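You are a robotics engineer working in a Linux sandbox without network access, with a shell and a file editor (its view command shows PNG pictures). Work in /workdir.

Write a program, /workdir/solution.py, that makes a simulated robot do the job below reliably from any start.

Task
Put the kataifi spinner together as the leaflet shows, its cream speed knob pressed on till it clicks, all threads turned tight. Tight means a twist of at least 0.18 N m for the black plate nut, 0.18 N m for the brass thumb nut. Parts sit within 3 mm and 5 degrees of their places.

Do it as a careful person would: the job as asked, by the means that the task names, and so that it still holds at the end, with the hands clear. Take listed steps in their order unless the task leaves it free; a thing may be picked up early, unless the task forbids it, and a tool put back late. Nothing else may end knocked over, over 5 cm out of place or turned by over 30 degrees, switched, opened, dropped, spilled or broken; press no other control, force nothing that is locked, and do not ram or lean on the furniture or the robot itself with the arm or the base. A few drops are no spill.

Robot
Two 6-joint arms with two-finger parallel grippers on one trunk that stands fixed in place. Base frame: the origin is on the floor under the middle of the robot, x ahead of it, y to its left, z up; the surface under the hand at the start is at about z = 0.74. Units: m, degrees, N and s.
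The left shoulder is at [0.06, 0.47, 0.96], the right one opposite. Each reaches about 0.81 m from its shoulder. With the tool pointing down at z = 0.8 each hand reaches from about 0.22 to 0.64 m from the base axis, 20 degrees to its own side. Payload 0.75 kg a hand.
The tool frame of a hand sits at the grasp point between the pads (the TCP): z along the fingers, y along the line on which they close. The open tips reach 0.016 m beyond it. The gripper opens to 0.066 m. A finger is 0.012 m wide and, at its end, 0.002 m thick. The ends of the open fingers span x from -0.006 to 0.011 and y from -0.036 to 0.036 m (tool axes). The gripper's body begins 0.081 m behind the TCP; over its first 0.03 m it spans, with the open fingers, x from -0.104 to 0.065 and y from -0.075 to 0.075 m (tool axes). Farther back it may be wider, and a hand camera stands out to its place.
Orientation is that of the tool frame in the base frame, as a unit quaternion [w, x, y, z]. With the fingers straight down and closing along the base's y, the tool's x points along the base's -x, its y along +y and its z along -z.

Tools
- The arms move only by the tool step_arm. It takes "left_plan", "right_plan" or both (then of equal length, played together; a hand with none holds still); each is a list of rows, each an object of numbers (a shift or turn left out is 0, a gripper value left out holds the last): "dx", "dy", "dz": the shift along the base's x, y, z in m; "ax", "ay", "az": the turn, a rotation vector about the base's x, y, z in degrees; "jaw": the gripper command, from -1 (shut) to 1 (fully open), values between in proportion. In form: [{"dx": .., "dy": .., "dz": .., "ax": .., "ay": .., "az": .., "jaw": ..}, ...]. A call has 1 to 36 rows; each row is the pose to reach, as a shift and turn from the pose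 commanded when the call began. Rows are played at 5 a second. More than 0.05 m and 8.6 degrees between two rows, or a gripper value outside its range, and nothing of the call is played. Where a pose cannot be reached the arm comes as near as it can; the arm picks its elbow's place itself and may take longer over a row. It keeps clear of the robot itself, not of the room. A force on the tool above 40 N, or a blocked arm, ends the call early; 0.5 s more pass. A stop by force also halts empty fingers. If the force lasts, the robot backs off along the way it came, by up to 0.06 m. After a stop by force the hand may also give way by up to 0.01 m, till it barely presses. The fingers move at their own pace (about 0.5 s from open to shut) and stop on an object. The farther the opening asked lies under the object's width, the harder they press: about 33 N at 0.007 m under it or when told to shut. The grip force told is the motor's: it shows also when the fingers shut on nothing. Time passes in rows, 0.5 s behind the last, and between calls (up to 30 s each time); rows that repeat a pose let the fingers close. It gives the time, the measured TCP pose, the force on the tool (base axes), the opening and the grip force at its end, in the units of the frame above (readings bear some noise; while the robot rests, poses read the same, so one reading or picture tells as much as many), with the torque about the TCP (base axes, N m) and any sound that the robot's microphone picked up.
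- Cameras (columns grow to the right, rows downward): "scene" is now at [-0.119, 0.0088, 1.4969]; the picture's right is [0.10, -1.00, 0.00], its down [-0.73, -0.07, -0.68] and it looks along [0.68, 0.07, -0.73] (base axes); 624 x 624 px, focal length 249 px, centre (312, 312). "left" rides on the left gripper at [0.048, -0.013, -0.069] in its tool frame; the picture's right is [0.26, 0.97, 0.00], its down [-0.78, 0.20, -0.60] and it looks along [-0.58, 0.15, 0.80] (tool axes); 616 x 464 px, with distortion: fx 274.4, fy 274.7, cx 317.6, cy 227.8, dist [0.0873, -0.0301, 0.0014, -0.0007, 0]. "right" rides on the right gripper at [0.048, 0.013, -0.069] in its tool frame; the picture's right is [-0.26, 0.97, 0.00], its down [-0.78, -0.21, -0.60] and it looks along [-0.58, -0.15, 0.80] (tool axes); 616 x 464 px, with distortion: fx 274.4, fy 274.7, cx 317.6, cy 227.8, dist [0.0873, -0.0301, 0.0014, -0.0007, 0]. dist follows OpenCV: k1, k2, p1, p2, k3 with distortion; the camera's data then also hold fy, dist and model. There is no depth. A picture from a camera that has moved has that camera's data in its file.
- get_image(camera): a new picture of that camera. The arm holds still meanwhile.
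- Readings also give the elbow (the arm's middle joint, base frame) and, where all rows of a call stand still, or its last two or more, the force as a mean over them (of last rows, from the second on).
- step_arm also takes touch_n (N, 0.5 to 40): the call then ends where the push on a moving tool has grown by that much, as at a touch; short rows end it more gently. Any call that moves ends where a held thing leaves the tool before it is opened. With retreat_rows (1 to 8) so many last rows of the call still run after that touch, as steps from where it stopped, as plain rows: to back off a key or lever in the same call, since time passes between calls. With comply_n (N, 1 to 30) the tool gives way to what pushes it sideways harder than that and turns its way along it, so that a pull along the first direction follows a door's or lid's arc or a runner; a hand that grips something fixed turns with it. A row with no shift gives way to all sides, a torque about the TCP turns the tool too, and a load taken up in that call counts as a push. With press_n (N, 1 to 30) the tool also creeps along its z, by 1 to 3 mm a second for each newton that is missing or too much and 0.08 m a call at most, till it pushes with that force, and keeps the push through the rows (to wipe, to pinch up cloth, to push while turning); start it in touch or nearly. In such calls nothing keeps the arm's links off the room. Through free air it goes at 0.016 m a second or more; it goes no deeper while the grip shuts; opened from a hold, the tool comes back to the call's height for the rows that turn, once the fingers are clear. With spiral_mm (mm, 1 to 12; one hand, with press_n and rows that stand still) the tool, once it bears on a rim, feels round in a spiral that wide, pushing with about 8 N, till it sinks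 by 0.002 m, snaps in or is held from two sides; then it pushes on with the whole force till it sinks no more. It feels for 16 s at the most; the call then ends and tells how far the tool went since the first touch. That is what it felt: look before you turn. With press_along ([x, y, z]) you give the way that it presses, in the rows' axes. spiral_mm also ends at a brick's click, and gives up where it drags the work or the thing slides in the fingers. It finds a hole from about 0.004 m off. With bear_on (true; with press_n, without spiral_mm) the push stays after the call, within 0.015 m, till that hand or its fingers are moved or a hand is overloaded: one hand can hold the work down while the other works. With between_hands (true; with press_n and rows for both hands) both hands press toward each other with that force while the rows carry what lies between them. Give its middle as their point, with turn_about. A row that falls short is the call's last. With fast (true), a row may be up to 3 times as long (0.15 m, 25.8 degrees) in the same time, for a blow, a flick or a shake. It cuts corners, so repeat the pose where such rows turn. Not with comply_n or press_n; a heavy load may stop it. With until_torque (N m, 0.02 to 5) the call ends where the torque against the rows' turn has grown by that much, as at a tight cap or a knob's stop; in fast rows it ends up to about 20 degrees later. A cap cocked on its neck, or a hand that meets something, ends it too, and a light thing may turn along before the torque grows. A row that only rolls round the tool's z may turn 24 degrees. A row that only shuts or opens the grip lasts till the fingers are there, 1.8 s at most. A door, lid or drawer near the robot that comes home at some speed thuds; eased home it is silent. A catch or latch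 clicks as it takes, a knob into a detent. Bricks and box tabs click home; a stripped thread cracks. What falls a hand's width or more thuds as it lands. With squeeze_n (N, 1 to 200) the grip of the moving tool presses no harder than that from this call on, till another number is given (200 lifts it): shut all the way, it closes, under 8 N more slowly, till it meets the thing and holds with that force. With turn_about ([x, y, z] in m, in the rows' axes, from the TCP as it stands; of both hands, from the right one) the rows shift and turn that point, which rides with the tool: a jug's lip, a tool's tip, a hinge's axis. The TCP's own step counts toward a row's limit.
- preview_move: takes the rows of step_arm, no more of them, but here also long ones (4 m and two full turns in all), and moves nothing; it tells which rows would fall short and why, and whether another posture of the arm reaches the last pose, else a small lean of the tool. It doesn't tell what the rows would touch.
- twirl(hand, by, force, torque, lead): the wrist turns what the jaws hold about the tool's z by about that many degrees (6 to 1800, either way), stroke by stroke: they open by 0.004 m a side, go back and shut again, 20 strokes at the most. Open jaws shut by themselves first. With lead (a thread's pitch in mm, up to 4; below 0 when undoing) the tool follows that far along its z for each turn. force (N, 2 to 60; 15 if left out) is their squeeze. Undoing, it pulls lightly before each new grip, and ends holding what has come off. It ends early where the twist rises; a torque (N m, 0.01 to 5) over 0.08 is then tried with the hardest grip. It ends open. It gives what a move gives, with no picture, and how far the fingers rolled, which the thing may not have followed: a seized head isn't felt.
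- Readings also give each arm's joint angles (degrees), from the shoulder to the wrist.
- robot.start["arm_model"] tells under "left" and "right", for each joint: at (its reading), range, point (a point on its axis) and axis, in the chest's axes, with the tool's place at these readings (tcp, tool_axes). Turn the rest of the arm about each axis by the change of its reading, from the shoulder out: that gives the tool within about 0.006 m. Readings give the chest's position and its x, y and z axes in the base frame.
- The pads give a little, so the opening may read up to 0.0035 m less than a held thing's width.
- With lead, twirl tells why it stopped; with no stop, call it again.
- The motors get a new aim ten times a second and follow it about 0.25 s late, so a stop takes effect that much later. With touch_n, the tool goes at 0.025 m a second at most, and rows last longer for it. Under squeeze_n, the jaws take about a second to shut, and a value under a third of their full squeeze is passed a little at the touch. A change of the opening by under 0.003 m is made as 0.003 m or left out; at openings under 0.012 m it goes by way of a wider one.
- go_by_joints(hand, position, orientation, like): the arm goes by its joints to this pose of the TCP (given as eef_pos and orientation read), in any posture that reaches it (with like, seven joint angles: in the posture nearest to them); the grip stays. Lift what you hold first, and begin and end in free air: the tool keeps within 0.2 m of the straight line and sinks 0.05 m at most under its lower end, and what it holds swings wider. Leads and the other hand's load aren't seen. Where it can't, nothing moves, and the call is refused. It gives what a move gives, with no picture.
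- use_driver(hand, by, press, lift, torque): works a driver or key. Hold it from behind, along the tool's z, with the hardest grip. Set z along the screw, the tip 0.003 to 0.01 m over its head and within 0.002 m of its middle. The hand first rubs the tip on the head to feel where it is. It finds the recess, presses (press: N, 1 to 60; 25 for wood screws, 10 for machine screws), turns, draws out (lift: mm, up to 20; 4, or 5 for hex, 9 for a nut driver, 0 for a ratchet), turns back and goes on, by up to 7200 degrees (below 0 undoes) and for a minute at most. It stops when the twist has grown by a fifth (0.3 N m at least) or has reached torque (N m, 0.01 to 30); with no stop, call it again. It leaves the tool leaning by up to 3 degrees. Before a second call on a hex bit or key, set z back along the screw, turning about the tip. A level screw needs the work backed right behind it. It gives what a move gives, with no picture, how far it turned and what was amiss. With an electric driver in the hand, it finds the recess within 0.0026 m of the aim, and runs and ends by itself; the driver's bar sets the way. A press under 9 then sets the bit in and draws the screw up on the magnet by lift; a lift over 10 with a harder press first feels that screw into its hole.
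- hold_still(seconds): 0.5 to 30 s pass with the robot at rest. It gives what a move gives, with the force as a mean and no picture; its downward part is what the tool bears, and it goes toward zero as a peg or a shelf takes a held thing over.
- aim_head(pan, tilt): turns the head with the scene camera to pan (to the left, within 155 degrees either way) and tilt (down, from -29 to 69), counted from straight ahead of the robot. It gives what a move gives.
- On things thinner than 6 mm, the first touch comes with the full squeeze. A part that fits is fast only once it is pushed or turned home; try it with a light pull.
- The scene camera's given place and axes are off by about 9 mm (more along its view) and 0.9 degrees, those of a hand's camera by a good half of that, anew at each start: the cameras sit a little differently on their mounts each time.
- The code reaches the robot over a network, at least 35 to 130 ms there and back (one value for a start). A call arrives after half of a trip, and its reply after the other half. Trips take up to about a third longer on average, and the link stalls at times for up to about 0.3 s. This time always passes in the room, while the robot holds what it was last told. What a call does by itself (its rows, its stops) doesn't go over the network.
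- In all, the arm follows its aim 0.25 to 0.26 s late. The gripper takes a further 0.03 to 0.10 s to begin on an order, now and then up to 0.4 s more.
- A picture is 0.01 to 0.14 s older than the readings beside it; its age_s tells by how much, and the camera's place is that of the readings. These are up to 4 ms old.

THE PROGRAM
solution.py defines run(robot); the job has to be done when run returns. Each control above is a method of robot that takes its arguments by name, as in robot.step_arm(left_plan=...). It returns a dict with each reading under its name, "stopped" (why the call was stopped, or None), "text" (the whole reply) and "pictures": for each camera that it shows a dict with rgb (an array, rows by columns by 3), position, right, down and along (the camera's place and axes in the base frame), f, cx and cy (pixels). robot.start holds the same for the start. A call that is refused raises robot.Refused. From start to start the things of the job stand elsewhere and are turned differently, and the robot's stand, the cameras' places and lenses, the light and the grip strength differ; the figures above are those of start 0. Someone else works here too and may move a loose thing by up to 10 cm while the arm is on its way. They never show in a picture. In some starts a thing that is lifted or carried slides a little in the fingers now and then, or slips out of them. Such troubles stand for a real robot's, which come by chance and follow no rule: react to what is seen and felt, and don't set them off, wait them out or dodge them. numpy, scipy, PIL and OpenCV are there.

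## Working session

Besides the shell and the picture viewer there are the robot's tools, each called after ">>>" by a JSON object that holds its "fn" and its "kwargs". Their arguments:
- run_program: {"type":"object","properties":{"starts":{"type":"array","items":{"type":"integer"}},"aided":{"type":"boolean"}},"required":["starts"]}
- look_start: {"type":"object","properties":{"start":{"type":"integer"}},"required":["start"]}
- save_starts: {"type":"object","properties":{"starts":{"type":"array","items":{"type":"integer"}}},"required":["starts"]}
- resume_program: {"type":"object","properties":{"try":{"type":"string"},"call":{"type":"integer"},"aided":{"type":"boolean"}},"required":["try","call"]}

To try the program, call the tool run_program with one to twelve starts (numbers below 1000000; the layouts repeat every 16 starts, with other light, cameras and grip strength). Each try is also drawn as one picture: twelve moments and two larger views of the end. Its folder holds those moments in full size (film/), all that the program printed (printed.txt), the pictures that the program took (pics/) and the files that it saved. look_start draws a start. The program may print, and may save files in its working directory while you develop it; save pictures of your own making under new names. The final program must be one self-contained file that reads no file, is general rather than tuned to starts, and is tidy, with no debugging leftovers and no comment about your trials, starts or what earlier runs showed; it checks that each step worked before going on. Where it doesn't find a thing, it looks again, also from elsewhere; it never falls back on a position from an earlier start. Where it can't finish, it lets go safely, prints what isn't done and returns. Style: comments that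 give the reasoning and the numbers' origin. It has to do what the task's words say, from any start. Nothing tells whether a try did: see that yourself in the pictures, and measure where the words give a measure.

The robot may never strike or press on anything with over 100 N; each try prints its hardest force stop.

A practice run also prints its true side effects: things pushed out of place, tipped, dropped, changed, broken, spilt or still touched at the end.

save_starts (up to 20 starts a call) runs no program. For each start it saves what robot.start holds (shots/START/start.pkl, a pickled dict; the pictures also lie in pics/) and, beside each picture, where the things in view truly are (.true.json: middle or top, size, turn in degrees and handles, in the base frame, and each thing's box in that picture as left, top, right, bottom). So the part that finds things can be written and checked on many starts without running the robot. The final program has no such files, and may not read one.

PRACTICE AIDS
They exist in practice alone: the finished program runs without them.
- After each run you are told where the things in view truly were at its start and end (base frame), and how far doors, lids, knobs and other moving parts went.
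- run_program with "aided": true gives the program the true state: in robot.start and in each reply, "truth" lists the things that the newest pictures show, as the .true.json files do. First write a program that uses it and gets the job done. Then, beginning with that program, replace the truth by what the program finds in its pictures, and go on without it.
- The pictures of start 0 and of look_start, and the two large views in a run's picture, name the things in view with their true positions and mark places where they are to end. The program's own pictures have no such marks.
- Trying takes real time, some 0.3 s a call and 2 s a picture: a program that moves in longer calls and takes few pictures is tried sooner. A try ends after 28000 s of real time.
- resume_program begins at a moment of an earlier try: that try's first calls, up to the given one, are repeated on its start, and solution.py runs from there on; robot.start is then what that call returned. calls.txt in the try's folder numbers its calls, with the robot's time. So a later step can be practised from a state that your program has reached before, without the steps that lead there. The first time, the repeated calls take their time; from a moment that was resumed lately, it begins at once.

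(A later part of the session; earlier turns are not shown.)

```bash
cd /workdir; cat src/a_math.py src/b_arm.py
```

```text
import collections
import functools

import cv2
import numpy as np
from scipy.linalg import block_diag
from scipy.spatial import ConvexHull
from scipy.spatial.transform import Rotation

cv2.setNumThreads(1)

# ----------------------------------------------------------------------------
# Poses. Lengths are in metres and angles in degrees; a pose is a 4 x 4 matrix.
# ----------------------------------------------------------------------------

MM = 0.001
X, Y, Z = np.eye(3)


def unit(v):
    return v / (np.linalg.norm(v, axis=-1, keepdims=True) + 1e-15)


def norm(v):
    return np.linalg.norm(v, axis=-1)


def turn(vector):
    """The rotation matrix of a rotation vector."""
    return cv2.Rodrigues(np.radians(np.asarray(vector, float)))[0]


def turn_vector(R):
    return Rotation.from_matrix(R).as_rotvec(degrees=True)


def pose(p=(0, 0, 0), R=np.eye(3)):
    T = np.eye(4)
    T[:3, :3], T[:3, 3] = R, p
    return T


def spin(vector):
    return pose(R=turn(vector))


def nudge(x):
    """The pose of a small change: a shift and a rotation vector in radians."""
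    return pose(x[:3], turn(np.degrees(x[3:])))


def change(T):
    """The inverse of nudge."""
    return np.r_[T[:3, 3], np.radians(turn_vector(T[:3, :3]))]


def inv(T):
    return pose(-T[:3, :3].T @ T[:3, 3], T[:3, :3].T)


def apply(T, points):
    return np.asarray(points) @ T[:3, :3].T + T[:3, 3]


def raised(T, height):
    return pose(height * Z) @ T


def flat(x, y, z, yaw=0.0):
    return pose([x, y, z], turn(yaw * Z))


def yaw_of(T):
    return np.degrees(np.arctan2(T[1, 0], T[0, 0]))


def angle(u, v):
    return np.degrees(np.arccos(np.clip(unit(u) @ unit(v), -1, 1)))


def wrap(a, period=360):
    return (a + period / 2) % period - period / 2


def sigmoid(x):
    return 1 / (1 + np.exp(-np.clip(x, -30, 30)))


# ----------------------------------------------------------------------------
# The arms. The link lengths are those of robot.start["arm_model"]. The six
# joints here are: waist, shoulder, elbow, forearm roll, wrist pitch, hand roll.
# ----------------------------------------------------------------------------

SIDE = {"left": 1, "right": -1}
UPPER_ARM = np.array([0.06, 0, 0.3])
FOREARM = 0.3
HAND = 0.1998
FULL_OPENING = 0.066

# The joints' ranges, less room for the reading errors. The elbow stays bent and
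# the wrist pitched, because a straight joint loses a direction of movement.
JOINT_LOW = np.array([-100, -70, 32, -160, 16, -163])
JOINT_HIGH = np.array([100, 65, 160, 160, 116, 163])

# A joint starts to move once its command leads it by FRICTION degrees, and it
# hangs SAG degrees under its command for each N m of weight that it bears.
FRICTION = np.array([0.25, 0.6, 0.55, 0.15, 0.15, 0.15])
SAG = np.array([0, 0.115, 0.125, 0.3, 0.3, 0])


def shoulder(hand):
    return np.array([0.06, 0.47 * SIDE[hand], 0.96])


def chain(hand, q):
    """A point on each joint's axis, the axes, and the tool's pose."""
    R, axes = np.eye(3), []
    for k, (a, axis) in enumerate(zip(q, (Z, Y, Y, Z, Y, Z))):
        axes.append(R @ axis)
        R = R @ turn(a * axis)
        if k == 1:
            elbow = shoulder(hand) + R @ UPPER_ARM
    wrist = elbow + FOREARM * axes[3]
    points = [shoulder(hand)] * 2 + [elbow] + [wrist] * 3
    return np.array(points), np.array(axes), pose(wrist + HAND * R[:, 2], R)


def forward(hand, q):
    return chain(hand, q)[2]


def jacobian(hand, q):
    """The tool's shift (m) and turn (radians) for one degree of each joint."""
    points, axes, T = chain(hand, q)
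    return np.radians(np.r_[np.cross(axes, T[:3, 3] - points).T, axes.T])


def inverse(hand, T):
    """The joints for one tool pose or a stack of them; NaN where out of reach."""
    w = T[..., :3, 3] - HAND * T[..., :3, 2] - shoulder(hand)
    upper, crook = norm(UPPER_ARM), np.arctan2(UPPER_ARM[0], UPPER_ARM[2])
    with np.errstate(invalid="ignore"):
        bend = np.arccos((norm(w) ** 2 - upper**2 - FOREARM**2) / (2 * upper * FOREARM))
    waist = np.arctan2(w[..., 1], w[..., 0])
    pitch = np.arctan2(norm(w[..., :2]), w[..., 2])
    pitch -= np.arctan2(FOREARM * np.sin(bend), upper + FOREARM * np.cos(bend))
    c, s, cp, sp = np.cos(waist), np.sin(waist), np.cos(pitch + bend), np.sin(pitch + bend)
    rows = [[c * cp, s * cp, -sp], [-s, c, 0 * c], [c * sp, s * sp, cp]]
    M = np.stack([np.stack(r, -1) for r in rows], -2) @ T[..., :3, :3]
    wrist = [np.arctan2(M[..., 1, 2], M[..., 0, 2]), np.arccos(np.clip(M[..., 2, 2], -1, 1)),
             np.arctan2(M[..., 2, 1], -M[..., 2, 0])]
    return np.degrees(np.stack([waist, pitch - crook, bend + crook] + wrist, -1))


def weight_torques(hand, q):
    """The torque of the links' weight on each joint; the masses (kg) are estimates."""
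    points, axes, T = chain(hand, q)
    _, base, elbow, wrist = points[:4]
    masses = [(0.8, base + 0.7 * (elbow - base), 2), (0.87, elbow + 0.55 * (wrist - elbow), 3),
              (1.1, wrist + 0.09 * T[:3, 2], 5)]
    torque = np.zeros(6)
    for mass, centre, n in masses:
        torque[:n] += (np.cross(centre - points[:n], -9.81 * mass * Z) * axes[:n]).sum(1)
    return torque


class Trouble(Exception):
    """A step did not work as planned."""


class Arm:
    """Moves one arm. Its methods speak of true joints: the readings plus the offsets."""

    def __init__(self, link, hand):
        self.link, self.hand = link, hand
        self.offsets = np.zeros(6)
        self.root = np.eye(4)  # how the whole arm stands off its drawn place
        self.edges = np.array([-FRICTION, FRICTION])  # the lead needed to go down, up
        self.command = None  # the commanded pose, where it is known
        self.signs = np.array([-SIDE[hand], 1, 1, -SIDE[hand], 1, -SIDE[hand]])

    def reading(self, name):
        return self.link.readings[f"{self.hand}_{name}"]

    def read_joints(self, T=None):
        """The joint readings, refined by the tool's pose, which is told more finely."""
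        q = self.signs * np.array(self.reading("joint angles"))[[0, 1, 3, 4, 5, 6]]
        if T is None:
            R = Rotation.from_quat(np.roll(self.reading("orientation"), -1)).as_matrix()
            T = pose(self.reading("eef_pos"), R)
        F = forward(self.hand, q)
        miss = np.r_[T[:3, 3] - F[:3, 3], np.radians(turn_vector(T[:3, :3] @ F[:3, :3].T))]
        weight = 1 / np.repeat([0.05 * MM, np.radians(0.035)], 3)
        J = jacobian(self.hand, q) * weight[:, None]
        return q + np.linalg.solve(J.T @ J + np.eye(6) / 0.05**2, J.T @ (miss * weight))

    @property
    def joints(self):
        return self.read_joints() + self.offsets

    @property
    def tool(self):
        return self.forward(self.joints)

    @property
    def opening(self):
        return self.reading("opening")

    def forward(self, q):
        return self.root @ forward(self.hand, q)

    def inverse(self, T):
        return inverse(self.hand, inv(self.root) @ T)

    def aim_for(self, q, way):
        """The joint command that brings the arm to q, coming from q - way."""
        share = np.clip(way / 0.06, -1, 1) / 2 + 0.5
        lead = self.edges[0] * (1 - share) + self.edges[1] * share
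        return q - self.offsets - SAG * weight_torques(self.hand, q) + lead

    def send(self, aim):
        """One short move by go_by_joints, which is absolute and steadier than rows."""
        T = forward(self.hand, aim)
        quaternion = np.roll(Rotation.from_matrix(T[:3, :3]).as_quat(), 1)
        reply = self.link.call("go_by_joints", hand=self.hand, position=T[:3, 3].tolist(),
                               orientation=quaternion.tolist(),
                               like=np.insert(aim * self.signs, 2, 0).tolist())
        self.command = None if reply["stopped"] else T
        return reply

    def step(self, q, learn=True):
        """A short move to q. In free air, what it misses by corrects the next one."""
        way = q - self.joints
        reply = self.send(self.aim_for(q, way))
        if learn:
            miss = np.clip(q - self.joints, -0.5, 0.5) * (np.abs(way) > 0.04)
            self.edges += miss * np.where([way < 0, way > 0], 0.55, 0.15)
        return reply

    def play(self, aims, **options):
        """Plays joint commands as rows of step_arm; tells why it was stopped, if it was."""
        if self.command is None:
            self.send(self.aim_for(self.joints, np.zeros(6)))
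        poses = [forward(self.hand, aim) for aim in aims]
        while poses:
            start = self.command
            if start is None:
                return "the arm did not come to rest"
            turns = [turn_vector(T[:3, :3] @ start[:3, :3].T) for T in poses[:36]]
            # A rotation vector is unique only under half a turn.
            n = next((k for k, t in enumerate(turns) if norm(t) > 150), len(turns))
            rows = [dict(zip(("dx", "dy", "dz", "ax", "ay", "az"), np.r_[(T - start)[:3, 3], t].tolist()))
                    for T, t in zip(poses[:n], turns)]
            reply = self.link.call("step_arm", **{f"{self.hand}_plan": rows}, **options)
            self.command, poses = poses[n - 1], poses[n:]
            if reply["stopped"] or "out of reach" in reply["text"]:
                self.command = None
                return reply["stopped"] or "a pose was out of reach"
        return None

    def follow(self, path, pace=1.0, **options):
        """Goes through the true joints in path, at this share of the rows' top speed."""
        here, aims = self.joints, []
        last = forward(self.hand, self.aim_for(here, np.zeros(6)))
        for q in path:
            n = int(np.ceil(max(np.abs(q - here).max() / 10 / max(pace, 1), 1)))
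            while True:
                leg = [self.aim_for(here + (q - here) * k / n, (q - here) / n) for k in range(1, n + 1)]
                poses = [last] + [forward(self.hand, aim) for aim in leg]
                # A row may be 50 mm and 8.6 degrees long; the first also takes up the friction.
                size = max(max(norm((B - A)[:3, 3]) / 0.04, norm(turn_vector(B[:3, :3] @ A[:3, :3].T)) / 7.5)
                           for A, B in zip(poses, poses[1:]))
                if size <= pace or n > 200:
                    break
                n = max(n + 1, int(n * min(size / pace, 2)))
            aims, here, last = aims + leg, q, poses[-1]
        if self.command is not None:
            first = forward(self.hand, aims[0])
            gap = change(inv(self.command) @ first)
            if max(norm(gap[:3]) / 0.049, np.degrees(norm(gap[3:])) / 8.5) > (3 if pace > 1 else 1):
                self.command = None
        return self.play(aims, **options, **({"fast": True} if pace > 1 else {}))

    def slide(self, T, pace=0.35):
        """Takes the tool along a straight line to T, to within about a millimetre."""
        here = self.tool
        way = change(inv(here) @ T)
        n = int(max(norm(way[:3]) / 0.012, np.degrees(norm(way[3:])) / 6)) + 1
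        path = self.inverse(np.array([here @ nudge(way * k / n) for k in range(1, n + 1)]))
        if np.isnan(path).any():
            raise Trouble("a place is out of reach")
        stopped = self.follow(path, pace) if n > 1 else self.step(path[-1])["stopped"]
        if stopped:
            raise Trouble(stopped)

    def descend(self, T, sideways=1.2 * MM, tries=3):
        """Comes down on T in short steps, each of which corrects the next. The joints' friction
        is the same only while they keep their direction, so after a miss it starts anew."""
        for attempt in range(tries):
            if attempt or (self.tool - T)[2, 3] > 0.018 or (self.tool - T)[2, 3] < 0.008:
                self.slide(raised(T, 0.014))
            for height in (9 * MM, 6 * MM, 3 * MM, 0):
                if (self.tool - T)[2, 3] > height + 1 * MM:
                    self.slide(raised(T, height))
            if norm((self.tool - T)[:2, 3]) < sideways:
                return

    def press(self, force, rows=2, **options):
        """Creeps straight down until it pushes with this force."""
        self.command = None
        plan = {f"{self.hand}_plan": [{}] * rows}
        return self.link.call("step_arm", **plan, press_n=force, press_along=[0, 0, -1], **options)

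    def set_opening(self, width, **options):
        jaw = float(np.clip(2 * width / FULL_OPENING - 1, -1, 1))
        if self.link.call("step_arm", **{f"{self.hand}_plan": [{"jaw": jaw}]}, **options)["stopped"]:
            self.command = None


class Link:
    """The robot, with the newest readings and all that the microphone has heard."""

    def __init__(self, robot):
        self.robot, self.readings, self.replies = robot, robot.start, []

    def call(self, name, **arguments):
        try:
            reply = getattr(self.robot, name)(**arguments)
        except self.robot.Refused as refusal:
            raise Trouble(f"{name} was refused: {refusal}") from None
        if "left_eef_pos" in reply:
            self.readings = reply
            self.replies.append(reply["text"])
        return reply
```

```bash
cd /workdir; cat src/c_shapes.py src/d_vision.py
```

```text
# ----------------------------------------------------------------------------
# Shapes. All sizes here are in mm and were measured in the cameras' pictures.
# A part's frame has its origin under its middle, z up and x along its length.
# ----------------------------------------------------------------------------

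TABLE = 0.74


def hull(points):
    """A convex solid, as the normals and offsets of its faces."""
    faces = np.unique(ConvexHull(points).equations.round(9), axis=0)
    return faces[:, :3], -faces[:, 3]


def placed(solids, T):
    return [(N @ T[:3, :3].T, d + N @ T[:3, :3].T @ T[:3, 3]) for N, d in solids]


def crosses(eye, points, solids, shrink=0.0):
    """Which of the sight lines from eye to the points pass through a solid."""
    hit = np.zeros(len(points), bool)
    for N, d in solids:
        a, b = N @ eye - d + shrink, points @ N.T - d + shrink
        with np.errstate(all="ignore"):
            t = a / (a - b)
        enter = np.where((a > 0) & (b < a), t, 0).max(1)
        leave = np.where((b > 0) & (b > a), t, 1).min(1)
        hit |= (enter < leave) & ~((a > 0) & (b > 0)).any(1)
    return hit


class Shape:
    """A thing's edges, to be found in pictures, and the convex solids that it fills.

    An edge point has a tangent, the normals of the two faces that meet there, the
    radius by which it is rounded, and the colour of what lies inside it.
    """

    def __init__(self, colour=""):
        self.colour = colour
        self.edges, self.colours = np.zeros((0, 13)), np.zeros(0, str)
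        self.solids, self.skin = [], np.zeros((0, 3))

    def edge(self, points, tangent, a, b, radius=0, colour=None):
        one = np.ones((len(points), 1))
        rows = np.c_[points * MM, one * tangent, one * a, one * b, one[:, 0] * radius * MM]
        self.edges = np.r_[self.edges, rows]
        self.colours = np.r_[self.colours, [self.colour if colour is None else colour] * len(points)]
        return self

    def line(self, p, q, a, b, radius=0, colour=None, n=None):
        p, q = np.array(p, float), np.array(q, float)
        n = n or int(np.clip(np.sqrt(norm(q - p) * 2), 2, 26))
        share = (np.arange(n) + 0.5) / n
        radius = np.interp(share, [0, 1], np.broadcast_to(radius, 2))
        return self.edge(p + share[:, None] * (q - p), unit(q - p), a, b, radius, colour)

    def block(self, low, high, radius=0):
        """The solid of a box, without edges."""
        low, high = np.array(low) * MM, np.array(high) * MM
        N = np.r_[np.eye(3), -np.eye(3)]
        if radius:
            N = np.r_[N, [unit(np.roll([a * u, b * (3 - u), 0], k))
                          for k in range(3) for a in (-1, 1) for b in (-1, 1) for u in (1, 2)]]
        half = (high - low) / 2 - radius * MM
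        self.solids.append((N, N @ (low + high) / 2 + np.abs(N) @ half + radius * MM))
        axes = [np.linspace(a, b, 2 + int((b - a) / 0.016)) for a, b in zip(low, high)]
        grid = np.stack(np.meshgrid(*axes), -1).reshape(-1, 3)
        self.skin = np.r_[self.skin, grid[((grid == low) | (grid == high)).any(1)]]
        return self

    def box(self, low, high, radius=0, foot=False):
        """A box with its edges. Those at its foot lie in shadow and are mostly left out."""
        middle, half = np.add(low, high) / 2, np.subtract(high, low) / 2 - radius
        for k in range(3):
            along = np.eye(3)[k] * max(half[k] - 1, 0.5)
            for a in (np.eye(3)[k - 1], -np.eye(3)[k - 1]):
                for b in (np.eye(3)[k - 2], -np.eye(3)[k - 2]):
                    if foot or a[2] + b[2] >= 0:
                        centre = middle + (a + b) * half
                        self.line(centre - along, centre + along, a, b, radius)
        return self.block(low, high, radius)

    def rim(self, radius, z, at=(0, 0), up=1, rounding=0, colour=None):
        u = circle(int(np.clip(6 * np.sqrt(radius), 12, 60)))
        points = u * (radius - rounding) + [*at, z - up * rounding]
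        return self.edge(points, np.cross(Z, u), up * Z, u, rounding, colour)

    def flank(self, radius, z0, z1, at=(0, 0), colour=None):
        """The outline of a cylinder, or of a cone if radius is a pair."""
        for a, b in ((X, Y), (Y, -X), (-X, -Y), (-Y, X)):
            self.line([*at, z0], [*at, z1], a, b, radius, colour)
        return self

    def drum(self, radius, z0, z1, at=(0, 0)):
        """The solid of a cylinder, without edges."""
        u = circle(16)
        self.solids.append((np.r_[u, [Z, -Z]], np.r_[u @ [*at, 0] + 0.985 * radius, z1, -z0] * MM))
        u = circle(int(np.clip(radius / 2, 6, 40)))
        for z in np.linspace(z0, z1, 2 + int((z1 - z0) / 16)):
            self.skin = np.r_[self.skin, (u * radius + [*at, z]) * MM]
        return self

    def hole(self, radius, z, at=(0, 0), colour="hole"):
        u = circle(12)
        return self.edge(u * radius + [*at, z], np.cross(Z, u), Z, Z - 0.01 * u, 0, colour)

    def square_hole(self, side, z, colour="hole"):
        for u in (X, Y, -X, -Y):
            middle, v = z * Z + u * side / 2, np.cross(Z, u) * side * 0.38
            self.line(middle - v, middle + v, Z, Z - 0.01 * u, 0, colour, n=6)
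        return self

    @property
    def middle(self):
        return (self.skin.min(0) + self.skin.max(0)) / 2

    def outline(self, eye):
        """Seen from eye: each edge's point, tangent, outward side, whether it shows at
        all, and whether it is a border of the thing rather than a crease in it."""
        P, T, A, B = (self.edges[:, k:k + 3] for k in (0, 3, 6, 9))
        radius, view = self.edges[:, 12:], eye - P
        facing_a, facing_b = (A * view).sum(1), (B * view).sum(1)
        across = view - T * (view * T).sum(1, keepdims=True)
        out = np.cross(T, unit(across))
        is_hole = (A * B).sum(1, keepdims=True) > 0.9
        out *= np.sign((out * np.where(is_hole, B - A, A + B)).sum(1, keepdims=True) + 1e-12)
        sine = np.minimum(radius / (norm(across)[:, None] + 1e-9), 0.99)
        points = P + radius * (out * np.sqrt(1 - sine**2) + unit(across) * sine)
        border = facing_a * facing_b < 0
        crease = (radius[:, 0] == 0) & (facing_a > 0) & (facing_b > 0)
        return points, T, out, border | crease, border


def circle(n):
    t = (np.arange(n) + 0.5) * 2 * np.pi / n
    return np.c_[np.cos(t), np.sin(t), 0 * t]


BASE_TOP, POST_TOP, SPINDLE_TOP = 50, 151, 97.6
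POSTS = (-140, 140)
SHAFT, SHAFT_TOP = (125, -72), 66
NOZZLE_HOLES = (-86, -61, -36, 36, 61, 86)
RACK_HOLES, RACK_TOP = (-90, -54, -18, 18, 54, 90), 38
NOZZLE_NECK = 34.2


def base_box():
    return Shape("teal").box([-159.5, -104.65, 0], [159.5, 104.65, BASE_TOP], 6)


def base_shape():
    s = base_box()
    for x in POSTS:
        s.flank(3.8, POST_TOP - 45, POST_TOP - 3, (x, 0), "").drum(4, BASE_TOP, POST_TOP, (x, 0))
        s.rim(3.8, POST_TOP, (x, 0), rounding=1.2, colour="")
    s.flank(3.8, 87, SPINDLE_TOP - 2, colour="").rim(3.8, SPINDLE_TOP, rounding=1.2, colour="")
    return s.block([-5, -5, BASE_TOP], [5, 5, 85.4]).drum(4, 85, SPINDLE_TOP)


def rack_shape():
    s = Shape("rack").box([-115, -24, 0], [115, 24, RACK_TOP])
    for x in RACK_HOLES:
        s.hole(4.1, RACK_TOP, (x, 0))
    return s


def round_shape(colour, radius, height, top=0, foot=0):
    """A cylinder whose upper and lower rims are rounded by top and foot."""
    s = Shape(colour).rim(radius, height, rounding=top).rim(radius, 0, up=-1, rounding=foot)
    return s.flank(radius, foot, height - top).drum(radius, 0, height)


def plate_shape():
    s = round_shape("copper", 105, 6).square_hole(10.8, 22)
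    return s.rim(16.3, 22, rounding=2, colour="").flank(16.3, 8, 20, colour="").drum(16.3, 6, 22)


def sleeve_shape():
    return Shape().rim(11, 62, colour="steel").hole(4.45, 62).flank(10.9, 5, 62).drum(11, 0, 62)


def nozzle_shape():
    s = Shape("brass").rim(7.1, 48, rounding=3.5).rim(7.1, 34.2, up=-1).flank(7.1, 34.2, 44.5)
    s.flank(3.75, 12, 33).flank((1.15, 3.75), 0, 12).rim(1.2, 0, up=-1, rounding=0.7)
    return s.drum(7, 34, 48).drum(3.7, 9, 34).drum(2, 0, 9)


def bar_shape():
    s = Shape("steel").box([-155, -20, 0], [155, 20, 10])
    for x in POSTS + NOZZLE_HOLES:
        s.hole(4.4 if x in POSTS else 4.0, 10, (x, 0))
    return s


def hopper_shape():
    s = Shape("white").block([-155, -26, 0], [155, 26, 14])
    for k in (-1, 1):
        s.block([-100, 24 * k - 2, 14], [100, 24 * k + 2, 56]).block([98 * k - 2, -26, 14], [98 * k + 2, 26, 56])
        s.line([-99, 26 * k, 56], [99, 26 * k, 56], Z, k * Y).line([100 * k, -25, 56], [100 * k, 25, 56], Z, k * X)
        s.line([-94, 22 * k, 56], [94, 22 * k, 56], Z, -k * Y).line([96 * k, -20, 56], [96 * k, 20, 56], Z, -k * X)
        s.hole(4.4, 14, (140 * k, 0)).line([155 * k, -25, 14], [155 * k, 25, 14], Z, k * X)
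        for y in (-26, 26):
            s.line([102 * k, y, 14], [154 * k, y, 14], Z, np.sign(y) * Y)
    for x in NOZZLE_HOLES:
        s.hole(8.8, 14, (x, 0))
    return s


def lid_shape():
    s = Shape("teal").box([-100, -26, 6.3], [100, 26, 10]).block([-95, -21, 0], [95, 21, 6])
    s.colour = ""
    return s.box([-21, -7, 10], [21, 7, 28], 2)


BASE_BOX = base_box()
SHAPES = {
    "base": base_shape(),
    "rack": rack_shape(),
    "hub": round_shape("black", 22, 14).square_hole(10.8, 14, ""),
    "plate": plate_shape(),
    "plate nut": round_shape("black", 14.8, 17.7, 4.3, 2),
    "sleeve": sleeve_shape(),
    "bar": bar_shape(),
    "nozzle": nozzle_shape(),
    "hopper": hopper_shape(),
    "thumb nut": round_shape("brass", 13.3, 23.2, 3.8, 2.1),
    "lid": lid_shape(),
    "knob": round_shape("cream", 15.7, 20, 4.3, 2.2),
}


def finger_corners(opening, side):
    """The corners of a finger's blade and of its knuckle, in the tool's frame."""
    blade = [[x, y, 16] for x in (-2.1, 7.7) for y in (0, 2.5)]
    blade += [[x, y, -45] for x in (-24, 20.5) for y in (4, 29)]
    knuckle = [[x, y, z] for y in (2, 34)
               for x, z in ((15, -36), (30, -41), (39, -52), (39, -80), (-35, -80), (-24, -45))]
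    return [(np.array(c) * MM + opening / 2 * Y) * [1, side, 1] for c in (blade, knuckle)]


def finger_solids(opening):
    return [hull(c) for side in (-1, 1) for c in finger_corners(opening, side)]


# ----------------------------------------------------------------------------
# Pictures. A pose is found by fitting a shape's edges to the edges in a picture.
# ----------------------------------------------------------------------------


def drawn_mount(hand):
    """The hand camera in the tool's frame, as the robot's description gives it."""
    s = SIDE[hand]
    axes = [[0.256 * s, -0.7757, -0.5769], [0.9667, 0.2054 * s, 0.1528 * s], [0, -0.5967, 0.8024]]
    return pose([0.0478, -0.0126 * s, -0.069], Rotation.from_matrix(axes).as_matrix())


def chroma(rgb):
    """Red and blue against green, and the brightness, as logarithms: shade changes only the last."""
    log = np.log(rgb + 6.0)
    return log[..., 0] - log[..., 1], log[..., 2] - log[..., 1], log[..., 1]


WOOD = np.array([0.28, -0.41, 4.75])  # the table's chroma under a middling light


def ramp(x, zero, one):
    return np.clip((x - zero) / (one - zero), 0, 1)


class View:
    """One picture, with its camera's true pose as far as that is known."""

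    def __init__(self, picture):
        self.image = cv2.GaussianBlur(np.asarray(picture["rgb"], np.float32), (0, 0), 0.6)
        self.K = np.array([[picture["f"], 0, picture["cx"]],
                           [0, picture.get("fy", picture["f"]), picture["cy"]], [0, 0, 1]])
        self.dist = np.array(picture.get("dist", [0] * 5), float)
        axes = np.c_[picture["right"], picture["down"], picture["along"]]
        self.camera = pose(picture["position"], Rotation.from_matrix(axes).as_matrix())
        self.blocked = np.zeros(self.image.shape[:2], np.uint8)
        self.wood = WOOD

    def pixels(self, U):
        """Where points, given in the camera's axes, lie in the picture."""
        depth = np.maximum(U[..., 2], 1e-4)
        x, y = U[..., 0] / depth, U[..., 1] / depth
        r = np.minimum(x * x + y * y, 2.6)  # the lens's polynomial folds over beyond the corners
        k1, k2, p1, p2 = self.dist[:4]
        scale = 1 + k1 * r + k2 * r * r
        u = x * scale + 2 * p1 * x * y + p2 * (r + 2 * x * x)
        v = y * scale + p1 * (r + 2 * y * y) + 2 * p2 * x * y
        return np.stack([u, v], -1) * np.diag(self.K)[:2] + self.K[:2, 2]

    def rays(self, pixels):
        """The pixels' directions in the camera's axes, with a depth of one."""
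        pixels = np.array(pixels, float).reshape(-1, 1, 2)
        xy = cv2.undistortPointsIter(pixels, self.K, self.dist, None, None, (3, 12, 1e-9))[:, 0]
        return np.c_[xy, np.ones(len(xy))]

    def grid(self, step):
        height, width = self.blocked.shape
        return np.stack(np.meshgrid(np.arange(0, width, step), np.arange(0, height, step)), -1) + (step - 1) / 2

    def sample(self, image, pixels, how=cv2.INTER_LINEAR, outside=0):
        at = (pixels[None] if pixels.ndim == 2 else pixels).astype(np.float32)
        values = cv2.remap(image, at[..., 0], at[..., 1], how, borderValue=outside)
        return values[0] if pixels.ndim == 2 else values

    def free(self, pixels):
        return self.sample(self.blocked, pixels, cv2.INTER_NEAREST, 1) == 0

    def block(self, solids):
        """Marks what these solids, given in the camera's axes, hide."""
        grid = self.grid(4)
        hidden = crosses(np.zeros(3), self.rays(grid), solids).reshape(grid.shape[:2]).astype(np.uint8)
        hidden = cv2.resize(hidden, self.blocked.shape[::-1], interpolation=cv2.INTER_NEAREST)
        self.blocked = cv2.dilate(hidden, np.ones((5, 5), np.uint8))

    def likeness(self, colour, rgb):
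        """From 0 to 1: how well these pixels fit one of the job's colours."""
        if colour == "finger":
            return sigmoid((85 - rgb.max(-1)) / 8)
        # All is reckoned against the table's wood, which takes out the camera's colour cast.
        red, blue, light = (c - w for c, w in zip(chroma(rgb), self.wood))
        teal = ramp(-red, 0.33, 0.52)
        grey = (1 - teal) * ramp(blue - red, 0.08, 0.33)
        return {
            "": lambda: np.ones(red.shape),
            "wood": lambda: ramp(np.hypot(red, 0.7 * blue), 0.2, 0.12) * ramp(light, -1.1, -0.7),
            "teal": lambda: teal,
            "black": lambda: np.maximum(grey * ramp(-light, 0.0, 0.35), ramp(-light, 0.9, 1.2)),
            "grey": lambda: grey,
            "steel": lambda: grey * ramp(light, -0.7, -0.35),
            "white": lambda: grey * ramp(light, -0.5, 0.0),
            "cream": lambda: (1 - teal) * ramp(blue - red + light, 0.25, 0.6) * ramp(blue - red, 0.05, 0.18),
            "copper": lambda: ramp(red, 0.18, 0.3) * ramp(blue, -0.5, -0.3),
            "rack": lambda: ramp(red + blue, 0.08, 0.18) * ramp(blue, -0.1, -0.02) * ramp(red, 0, 0.08),
            "brass": lambda: ramp(-blue - 0.3 * np.maximum(red, 0), 0.12, 0.35),
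        }[colour]()

    def judge(self, colour, border, inside, outside):
        """How well a step from inside to outside fits an edge of this colour."""
        if colour == "hole":
            return outside.sum(-1) < inside.sum(-1)
        if colour == "":
            return np.ones(inside.shape[:2])
        within, beyond = self.likeness(colour, inside), self.likeness(colour, outside)
        if colour == "finger":
            return within * (outside.sum(-1) > 1.25 * inside.sum(-1)) * sigmoid((outside.max(-1) - 55) / 8)
        if colour == "white":
            return within * (inside.sum(-1) > outside.sum(-1))
        if colour in ("cream", "steel"):  # their upright faces are as dull as the wood
            return np.maximum(within, 0.3) * (1 - 0.7 * border * beyond)
        return within * (1 - border * beyond)

    def find_edges(self, shape, T, reach, hiding=()):
        """Searches reach pixels across each edge of shape, whose pose in the camera is T.

        Returns the edge points that should show, and for each the image line that
        was found (as a plane through the camera) and its weight, 0 if there is none.
        """
        points, tangents, outward, shows, border = shape.outline(inv(T)[:3, 3])
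        U = apply(T, points)
        i = np.flatnonzero(shows & (U[:, 2] > 0.015) & (norm(U[:, :2]) < 1.5 * U[:, 2]))
        i = i[~crosses(np.zeros(3), U[i], placed(shape.solids, T) + list(hiding), 0.8 * MM)]
        i = i[self.free(self.pixels(U[i]))] if len(i) else i
        if not len(i):
            return i, np.zeros((0, 3)), np.zeros(0)
        U, at = U[i], self.pixels(U[i])
        along = unit(self.pixels(U + 1e-4 * tangents[i] @ T[:3, :3].T) - at)
        across = along[:, ::-1] * [-1, 1]
        across *= np.sign(((self.pixels(U + 1e-4 * outward[i] @ T[:3, :3].T) - at) * across).sum(1) + 1e-15)[:, None]
        steps = np.arange(-reach - 3, reach + 3.1, 0.5)
        track = at[:, None] + steps[:, None] * across[:, None]
        profile = sum(self.sample(self.image, track + k * along[:, None]) for k in (-1, 0, 1)) / 3
        inner = (track > 2).all(-1) & (track < np.array(self.blocked.shape[::-1]) - 3).all(-1)
        clear = self.free(track) & inner
        steps, slope = steps[6:-6], norm(profile[:, 7:-5] - profile[:, 5:-7])
        score = slope * (1 - 0.5 * (steps / reach) ** 2) * (clear[:, 1:-11] & clear[:, 11:-1])
        for colour in set(shape.colours[i]):
            k = shape.colours[i] == colour
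            score[k] *= self.judge(colour, border[i][k, None], profile[k, 1:-11], profile[k, 11:-1])
        score[:, 1:-1] *= (slope[:, 1:-1] >= slope[:, 2:]) & (slope[:, 1:-1] > slope[:, :-2])
        rows, best = np.arange(len(i)), score[:, 1:-1].argmax(1) + 1
        a, b, c = (slope[rows, best + k] for k in (-1, 0, 1))
        shift = steps[best] + np.clip(0.25 * (a - c) / np.minimum(a - 2 * b + c, -1e-6), -0.25, 0.25)
        found = at + shift[:, None] * across
        planes = np.cross(self.rays(found), self.rays(found + along))
        strength = score[rows, best]
        # A step of 2.5 grey levels is above the grain; one of 15 is as sure as any.
        return i, planes / norm(planes[:, :2])[:, None], (strength > 2.5) * np.minimum(strength / 15, 1)


def wood_in(views):
    """The chroma of the table's top, which fills most of what these views show of its plane."""
    samples = []
    for view in views:
        pixels = view.grid(8).reshape(-1, 2)
        rays = view.rays(pixels) @ view.camera[:3, :3].T
        x = view.camera[0, 3] + rays[:, 0] * (TABLE - view.camera[2, 3]) / np.minimum(rays[:, 2], -1e-3)
        pixels = pixels[view.free(pixels) & (x > 0.26) & (x < 0.68)]
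        samples.append(np.stack(chroma(view.sample(view.image, pixels)), -1))
    samples = np.concatenate(samples)
    return np.median(samples[(samples[:, 0] > -0.05) & (samples[:, 1] < -0.12)], 0)


class Fit:
    """A pose fitted to pictures. Each sighting is the shape, a view, its camera's pose in
    the frame in which the pose is wanted, and the solids in that frame that may hide it.

    spread is the covariance of the first guess, in the shape's own axes. Afterwards
    share tells how many of the edge points in sight were found where they should be.
    """

    def __init__(self, guess, spread, sightings, reaches):
        self.pose, prior = guess, np.linalg.inv(spread)
        for reach in reaches:
            found = [view.find_edges(shape, inv(camera) @ self.pose, reach, placed(hiding, inv(camera)))
                     for shape, view, camera, hiding in sightings]
            width = max(0.45, reach / 4)
            for _ in range(4):
                miss, J, weight = map(np.concatenate, zip(*(
                    self.misses(shape, view, inv(camera) @ self.pose, *edges)
                    for (shape, view, camera, _), edges in zip(sightings, found))))
                robust = weight / (1 + (miss / width) ** 2) ** 2 / width**2
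                self.information = J.T @ (robust[:, None] * J)
                slope = J.T @ (robust * miss) + prior @ change(inv(guess) @ self.pose)
                self.pose = self.pose @ nudge(-np.linalg.solve(self.information + prior, slope))
        self.count = int(((np.abs(miss) < 1) & (weight > 0)).sum())
        self.share = self.count / max(len(miss), 1)

    @staticmethod
    def misses(shape, view, T, index, planes, weight):
        """How many pixels each edge point lies off its line, and how that changes with the pose."""
        points = shape.outline(inv(T)[:3, 3])[0][index]
        U = apply(T, points)
        miss = (U * planes).sum(1) / U[:, 2]
        slope = (planes - miss[:, None] * Z) / U[:, 2:] @ T[:3, :3]
        return view.K[0, 0] * miss, view.K[0, 0] * np.c_[slope, np.cross(points, slope)], weight


def spread_of(shift, rotation):
    """A covariance from standard deviations in mm and degrees, one or three of each."""
    return np.diag(np.r_[np.broadcast_to(shift, 3) * MM, np.radians(np.broadcast_to(rotation, 3))] ** 2)


def carry_over(T):
    """Turns a small change, given in the axes of T, into the axes in which T is given."""
    R = T[:3, :3]
    return np.block([[R, np.cross(T[:3, 3], R.T).T], [np.zeros((3, 3)), R]])


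def cover_teal(view, guess, spread, rng):
    """The base's pose in the camera at which its box covers most teal and least else."""
    # About 20 samples along the base, out to half a metre from where it should be.
    step = int(np.clip(view.K[0, 0] * 0.016 / norm(guess[:3, 3]), 3, 14))
    pixels = view.grid(step).reshape(-1, 2)
    pixels = pixels[norm(pixels - view.pixels(guess[:3, 3])) < 31 * step]
    pixels = pixels[view.free(pixels)]
    gain = view.likeness("teal", view.sample(view.image, pixels)) - 0.5
    rays = view.rays(pixels).astype(np.float32)
    corners = np.array([[-158, -103, 0], [158, 103, BASE_TOP - 1]]) * MM

    def covered(x):
        T = inv(guess @ nudge(x))
        low, high = ((corners - T[:3, 3]).astype(np.float32)[:, None] / (rays @ T[:3, :3].T.astype(np.float32) + 1e-9))
        return gain[np.maximum(np.minimum(low, high).max(1), 0) < np.maximum(low, high).min(1)].sum()

    mean, prior = np.zeros(6), np.linalg.inv(spread)
    scatter = spread
    for _ in range(6):
        trials = np.r_[[mean], rng.multivariate_normal(mean, scatter, 160)]
        scores = [covered(x) - 0.3 * x @ prior @ x for x in trials]
        best = trials[np.argsort(scores)[-16:]]
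        mean, scatter = best[-4:].mean(0), np.cov(best.T) + 0.15 * scatter
    return guess @ nudge(mean)
```

```bash
cd /workdir; cat src/e_calib.py src/f_parts.py
```

```text
# ----------------------------------------------------------------------------
# Calibration. The hands lie degrees off their readings, and the holes leave
# 0.4 mm of play. So each camera first finds its place from the fingers in its
# picture, and each arm its joints' errors from views of the spinner's base.
# ----------------------------------------------------------------------------


def finger_edges(opening):
    """The three sharp edges of each finger that its camera sees against the table."""
    s = Shape("finger")
    for side in (-1, 1):
        def at(x, y, z):
            return [x, side * (y + opening / MM / 2), z]

        s.line(at(-3.4, 0.36, 12.3), at(-23.87, 6.0, -45), -X, -side * Y, n=22)
        s.line(at(0.2, 0, 16), at(4.8, 0, 16), Z, -side * Y, n=5)
        s.line(at(8.24, 3.61, 13.2), at(17.13, 21.83, -30), unit(np.array([0, side, 0.42])), unit(np.array([1, 0, 0.2])), n=22)
    return s


class Eye:
    """A hand's camera."""

    def __init__(self, arm):
        self.arm = arm
        self.mount = drawn_mount(arm.hand)
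        self.wood = WOOD

    def look(self, picture=None):
        arm = self.arm
        view = View(picture or arm.link.call("get_image", camera=arm.hand)["pictures"][arm.hand])
        view.eye, view.read, view.opening = self, arm.read_joints(), arm.opening
        self.locate(view)
        view.block([(N, d + MM) for N, d in placed(finger_solids(view.opening), inv(self.mount))])
        return view

    def locate(self, view):
        view.tool = self.arm.forward(view.read + self.arm.offsets)
        view.camera, view.wood = view.tool @ self.mount, self.wood

    def find_mount(self, views):
        """Fits the camera's place to the fingers; views of two openings tell their distance."""
        drawn = drawn_mount(self.arm.hand)
        # The description's "half of 9 mm and 0.9 degrees, more along the view".
        spread = carry_over(drawn) @ spread_of([3.5, 3.5, 7], 0.35) @ carry_over(drawn).T
        guess, reaches = inv(drawn), (40, 30, 20, 12, 8, 5, 3, 2)
        masks = [view.blocked for view in views]
        for view in views:
            view.blocked = np.zeros_like(view.blocked)
        fit = Fit(guess, spread, [(finger_edges(v.opening), v, np.eye(4), ()) for v in views], reaches)
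        for view, mask in zip(views, masks):
            view.blocked = mask
        if fit.share > 0.4:
            self.mount = inv(fit.pose)
            # The fingers' measured edges are good to about 0.2 mm themselves.
            in_tool = np.linalg.inv(fit.information + np.linalg.inv(spread)) + spread_of(0.2, 0.05)
            self.mount_found = self.mount
            self.mount_spread = carry_over(fit.pose) @ in_tool @ carry_over(fit.pose).T
        return fit.share > 0.4


class Calibration:
    """A least squares fit of both arms' errors to views of things that lie flat on the table.

    An arm has 18 unknowns: its joints' offsets, its root's pose and its camera's mount.
    A thing has three: its place and its turn.
    """

    def __init__(self, eyes):
        self.eyes, self.things, self.sightings = eyes, [], []
        joints = np.diag([1.5, 1.5, 1.5, 4, 4, 4]) ** 2  # degrees: "mostly 2 to 6" at the hand
        self.spread = block_diag(*(block for eye in eyes for block in (joints, spread_of(3, 0.4), eye.mount_spread)))
        self.prior, self.x = np.linalg.inv(self.spread), np.zeros(36)

    def add_thing(self, thing):
        spread = np.diag([0.02, 0.02, np.radians(3)]) ** 2
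        self.prior, self.spread = block_diag(self.prior, np.linalg.inv(spread)), block_diag(self.spread, spread)
        self.x = np.r_[self.x, 0, 0, 0]
        self.things.append((thing, thing.pose))

    def predict(self, view, number):
        """A thing's pose in the camera, its change with the unknowns, and the view's own scatter."""
        arm, k, thing = view.eye.arm, 18 * self.eyes.index(view.eye), self.things[number][0]
        points, axes, tool = chain(arm.hand, view.read + arm.offsets)
        T, root = inv(arm.root @ tool @ view.eye.mount) @ thing.pose, inv(thing.pose) @ arm.root
        J, carry = np.zeros((6, len(self.x))), carry_over(inv(T))
        J[:, k:k + 6] = -carry_over(root) @ np.radians(np.c_[np.cross(points, axes), axes].T)
        J[:, k + 6:k + 12] = -carry_over(root @ pose(shoulder(arm.hand)))
        J[:, k + 12:k + 18] = -carry
        J[[0, 1, 5], 36 + 3 * number + np.arange(3)] = 1
        return T, J, carry @ spread_of(0.25, 0.04) @ carry.T

    def add_base_view(self, view, rng):
        """Takes in the base's box, which is thing 0; its thin posts could still be mistaken."""
        guess, J, own = self.predict(view, 0)
        spread = J @ self.spread @ J.T + 16 * own
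        if np.trace(spread[:3, :3]) > (4 * MM) ** 2:
            guess = cover_teal(view, guess, spread, rng)
        fit = Fit(guess, 4 * spread, [(BASE_BOX, view, np.eye(4), ())], (16, 10, 6, 3, 2))
        if fit.share < 0.5 or fit.count < 25:
            return False
        self.sightings.append((view, 0, BASE_BOX, view.find_edges(BASE_BOX, fit.pose, 2)))
        for width in (100, 30, 10, 3, 1, 1):
            self.solve(width)
        return True

    def refine(self, views, reaches, shapes=None):
        """Searches all things' edges anew in all views, ever nearer to where they should be."""
        for reach in reaches:
            self.sightings = []
            for view in views:
                view.eye.locate(view)
                hiding = [placed(thing.solids, inv(view.camera)) for thing, _ in self.things]
                for number, (thing, _) in enumerate(self.things):
                    shape, T = shapes[number] if shapes else thing.shape, inv(view.camera) @ thing.pose
                    if norm(T[:3, 3]) < 0.55:
                        edges = view.find_edges(shape, T, reach, sum(hiding[:number] + hiding[number + 1:], []))
                        if (edges[2] > 0).sum() > max(10, 0.4 * len(edges[2])):
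                            self.sightings.append((view, number, shape, edges))
            for _ in range(3):
                self.solve(max(0.45, reach / 4))
        for view in views:
            view.eye.locate(view)

    def solve(self, width):
        """One step of the fit; edges more than width pixels off count ever less."""
        H, slope = self.prior.copy(), self.prior @ self.x
        for view, number, shape, edges in self.sightings:
            T, J, own = self.predict(view, number)
            miss, K, weight = Fit.misses(shape, view, T, *edges)
            robust = weight / (1 + (miss / width) ** 2) ** 2  # for edges good to a pixel
            information = K.T @ (robust[:, None] * K)
            through = J.T @ np.linalg.inv(np.eye(6) + information @ own)
            H, slope = H + through @ information @ J, slope + through @ K.T @ (robust * miss)
        self.spread = np.linalg.inv(H)
        self.x = self.x - self.spread @ slope
        for eye, x in zip(self.eyes, self.x[:36].reshape(2, 3, 6)):
            origin = pose(shoulder(eye.arm.hand))
            eye.arm.offsets, eye.arm.root = x[0].copy(), origin @ nudge(x[1]) @ inv(origin)
            eye.mount = eye.mount_found @ nudge(x[2])
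        for (thing, guess), x in zip(self.things, self.x[36:].reshape(-1, 3)):
            thing.pose = guess @ flat(x[0], x[1], 0, np.degrees(x[2]))


# ----------------------------------------------------------------------------
# Finding the parts. Pictures are laid over one another as a plan of the table,
# in which a part's colour and outline suggest places; its edges then confirm them.
# ----------------------------------------------------------------------------

CELL = 2.5 * MM
LYING_NOZZLE = pose([-0.024, 0, 0.0022], turn(82 * Y))  # it rests on its tip and its head's rim

# For each kind: the colour and the height (mm) of what shows from above, its pose at
# rest, and the turns (degrees) at which that looks different.
RESTS = {
    "rack": [("rack", 38, np.eye(4), range(0, 180, 3))],
    "plate": [("copper", 6, np.eye(4), [0])],
    "bar": [("steel", 10, np.eye(4), range(0, 180, 3))],
    "hopper": [("grey", 18, np.eye(4), range(0, 180, 3))],
    "lid": [("teal", 10, np.eye(4), range(0, 180, 4))],
    "hub": [("black", 12, np.eye(4), [0])],
    "plate nut": [("black", 13, np.eye(4), [0])],
    "knob": [("cream", 18, np.eye(4), [0])],
    "sleeve": [("steel", 62, np.eye(4), [0])],
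    "thumb nut": [("brass", 14, np.eye(4), [0])],
    "nozzle": [("brass", 6, LYING_NOZZLE, range(0, 360, 12))],
}
COUNTS = {"sleeve": 2, "thumb nut": 2, "nozzle": 6}


class Part:
    def __init__(self, kind, T):
        self.kind, self.shape, self.pose = kind, SHAPES[kind], T
        self.berth = None  # where it was put
        self.fast = False  # whether it is seen home, and tight if it has to be

    @property
    def fitted(self):
        return self.berth is not None and self.berth.seat is not None

    @property
    def middle(self):
        return apply(self.pose, self.shape.middle)

    @property
    def top(self):
        return apply(self.pose, self.shape.skin[:, 2].max() * Z)

    @property
    def solids(self):
        return placed(self.shape.solids, self.pose)


def resting_spread(part, shift, rotation):
    """A part's covariance from deviations along and about the room's axes."""
    carry = carry_over(inv(part.pose) @ pose(part.middle))
    return carry @ spread_of(shift, rotation) @ carry.T


def levelled(T, rest):
    """The pose rest, shifted and turned on its level surface so as to come nearest to T."""
    return pose([*T[:2, 3], rest[2, 3]], turn(yaw_of(T @ inv(rest)) * Z) @ rest[:3, :3])


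def sharpness(view, points, camera=None):
    """How well a view, or one like it from this camera, shows the points from above."""
    camera = view.camera if camera is None else camera
    U = apply(inv(camera), points)
    steepness = np.maximum(camera[2, 3] - points[..., 2], 0) / norm(U)
    return steepness**4 / norm(U) ** 2 * view.free(view.pixels(U)) * (norm(U[..., :2]) < 1.5 * U[..., 2])


def plan_view(views, colour, xs, ys, z):
    """How like this colour each cell at height z is, and whether any view shows it."""
    cells = np.stack(np.meshgrid(xs, ys, [z], indexing="ij"), -1)[:, :, 0]
    total, weights = np.zeros((2, len(xs), len(ys)), np.float32)
    for view in views:
        weight, pixels = sharpness(view, cells), view.pixels(apply(inv(view.camera), cells))
        total += weight * view.likeness(colour, view.sample(view.image, pixels))
        weights += weight
    return total / (weights + 1e-6), (weights > 0.2).astype(np.float32)


def colour_at(views, colour, point, half):
    """How like this colour a level square around point is."""
    xs, ys = (c + np.linspace(-half, half, 7) for c in point[:2])
    return plan_view(views, colour, xs, ys, point[2])[0].mean()


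def square_turn(part, view):
    """The turn of a part's square hole: the direction that most of the edges there share."""
    u = np.stack(np.meshgrid(*[np.linspace(-9, 9, 61) * MM] * 2, [0]), -1)[:, :, 0]
    patch = view.sample(view.image, view.pixels(apply(inv(view.camera), u + part.top))).sum(-1)
    slope = np.gradient(patch, axis=1) + 1j * np.gradient(patch, axis=0)
    return np.degrees(np.angle((slope**4 / (np.abs(slope) ** 2 + 1e-6))[norm(u) < 9 * MM].sum())) / 4


def suggestions(kind, views, low, high, floor):
    """Where a part of this kind may rest on a surface at height floor, with a score each."""
    xs, ys = (np.arange(a, b, CELL) for a, b in zip(low, high))
    found = []
    for colour, level, rest, yaws in RESTS[kind]:
        likeness, seen = plan_view(views, colour, xs, ys, floor + level * MM)
        n = int(norm(apply(rest, SHAPES[kind].skin)[:, :2]).max() / CELL) + 5
        below = np.stack(np.meshgrid(*[np.arange(-n, n + 1) * CELL] * 2, [-0.01], indexing="ij"), -1)
        outline = crosses(50 * Z, below.reshape(-1, 3), placed(SHAPES[kind].solids, rest))
        outline = outline.reshape(2 * n + 1, -1).astype(np.float32)
        best, best_yaw = np.zeros((2, *seen.shape))
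        # What is out of sight counts for a third, so that a part can be half hidden.
        likeness = likeness * seen + 0.33 * (1 - seen)
        for yaw in yaws:
            inside = cv2.warpAffine(outline, cv2.getRotationMatrix2D((n, n), yaw, 1), outline.shape)
            around = cv2.dilate(inside, cv2.getStructuringElement(cv2.MORPH_ELLIPSE, (7, 7))) - inside
            score = cv2.filter2D(likeness, -1, inside / inside.sum() - around / around.sum())
            best_yaw, best = np.where(score > best, yaw, best_yaw), np.maximum(score, best)
        cells = np.stack(np.meshgrid(xs, ys, indexing="ij"), -1)
        for _ in range(COUNTS.get(kind, 1) + 8):
            i, j = np.unravel_index(best.argmax(), best.shape)
            if best[i, j] > 0.25:
                found.append((best[i, j], Part(kind, flat(xs[i], ys[j], floor, best_yaw[i, j]) @ rest)))
            along, across = np.moveaxis(np.abs((cells - cells[i, j]) @ turn(best_yaw[i, j] * Z)[:2, :2]), -1, 0)
            best[(along < max(0.8 * n * CELL, 0.02)) & (across < 0.02)] = 0
    return found


def fit_part(part, views, hiding, shift=4, rotation=5, most=3):
    """Fits a resting part to the views that show it best; None if none shows it."""
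    def worth(view):
        points = apply(part.pose, part.shape.edges[::3, :3])
        U = apply(inv(view.camera), points + 0.002 * Z)
        shown = view.free(view.pixels(U)) & (U[:, 2] > 0.02) & ~crosses(view.camera[:3, 3], points, hiding, 2 * MM)
        ray = view.camera[:3, 3] - part.middle
        return shown.mean() ** 2 * ray[2] / norm(ray) ** 2

    ranked = sorted(((worth(view), view) for view in views), key=lambda pair: -pair[0])[:most]
    views = [view for value, view in ranked if value > max(0.35 * ranked[0][0], 0.1)]
    if not views:
        return None
    pixel = norm(views[0].camera[:3, 3] - part.middle) / views[0].K[0, 0]
    reach = np.clip(2 * shift * MM / pixel, 4, 30)
    reaches = np.geomspace(reach, 2, 3 + int(reach / 6)).round()
    spread = resting_spread(part, [shift, shift, 0.8], [0.3, 0.3, rotation])
    return Fit(part.pose, spread, [(part.shape, view, view.camera, hiding) for view in views], reaches)


def overlap(a, b):
    """Whether two parts would have to share their room."""
    return any(((apply(p.pose, np.r_[p.shape.skin, [p.shape.middle]]) @ N.T - d).max(1) < -2 * MM).any()
               for p, q in ((a, b), (b, a)) for N, d in q.solids)


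def find_parts(kind, count, views, known, low, high, floor=TABLE):
    """Up to count parts of a kind that the views show, other than the known ones."""
    hiding = [solid for part in known for solid in part.solids]
    scored = []
    for score, part in suggestions(kind, views, low, high, floor):
        if any(overlap(part, other) for other in known):
            continue
        trials = [part]
        if kind == "nozzle":  # its two ends are alike in the coarse plan
            trials.append(Part(kind, pose(part.middle) @ spin(180 * Z) @ pose(-part.middle) @ part.pose))
        fits = [fit for fit in (fit_part(trial, views, hiding, 8 if kind == "hopper" else 4) for trial in trials) if fit]
        if fits:
            fit = max(fits, key=lambda f: f.share)
            part.pose, part.score = fit.pose, (score, fit.share)
            scored.append((score * fit.share, part))
    found = []
    for score, part in sorted(scored, key=lambda pair: -pair[0]):
        if score > (0.22 if kind == "hopper" else 0.3) and len(found) < count and not any(overlap(part, other) for other in found):
            found.append(part)
    return found
```

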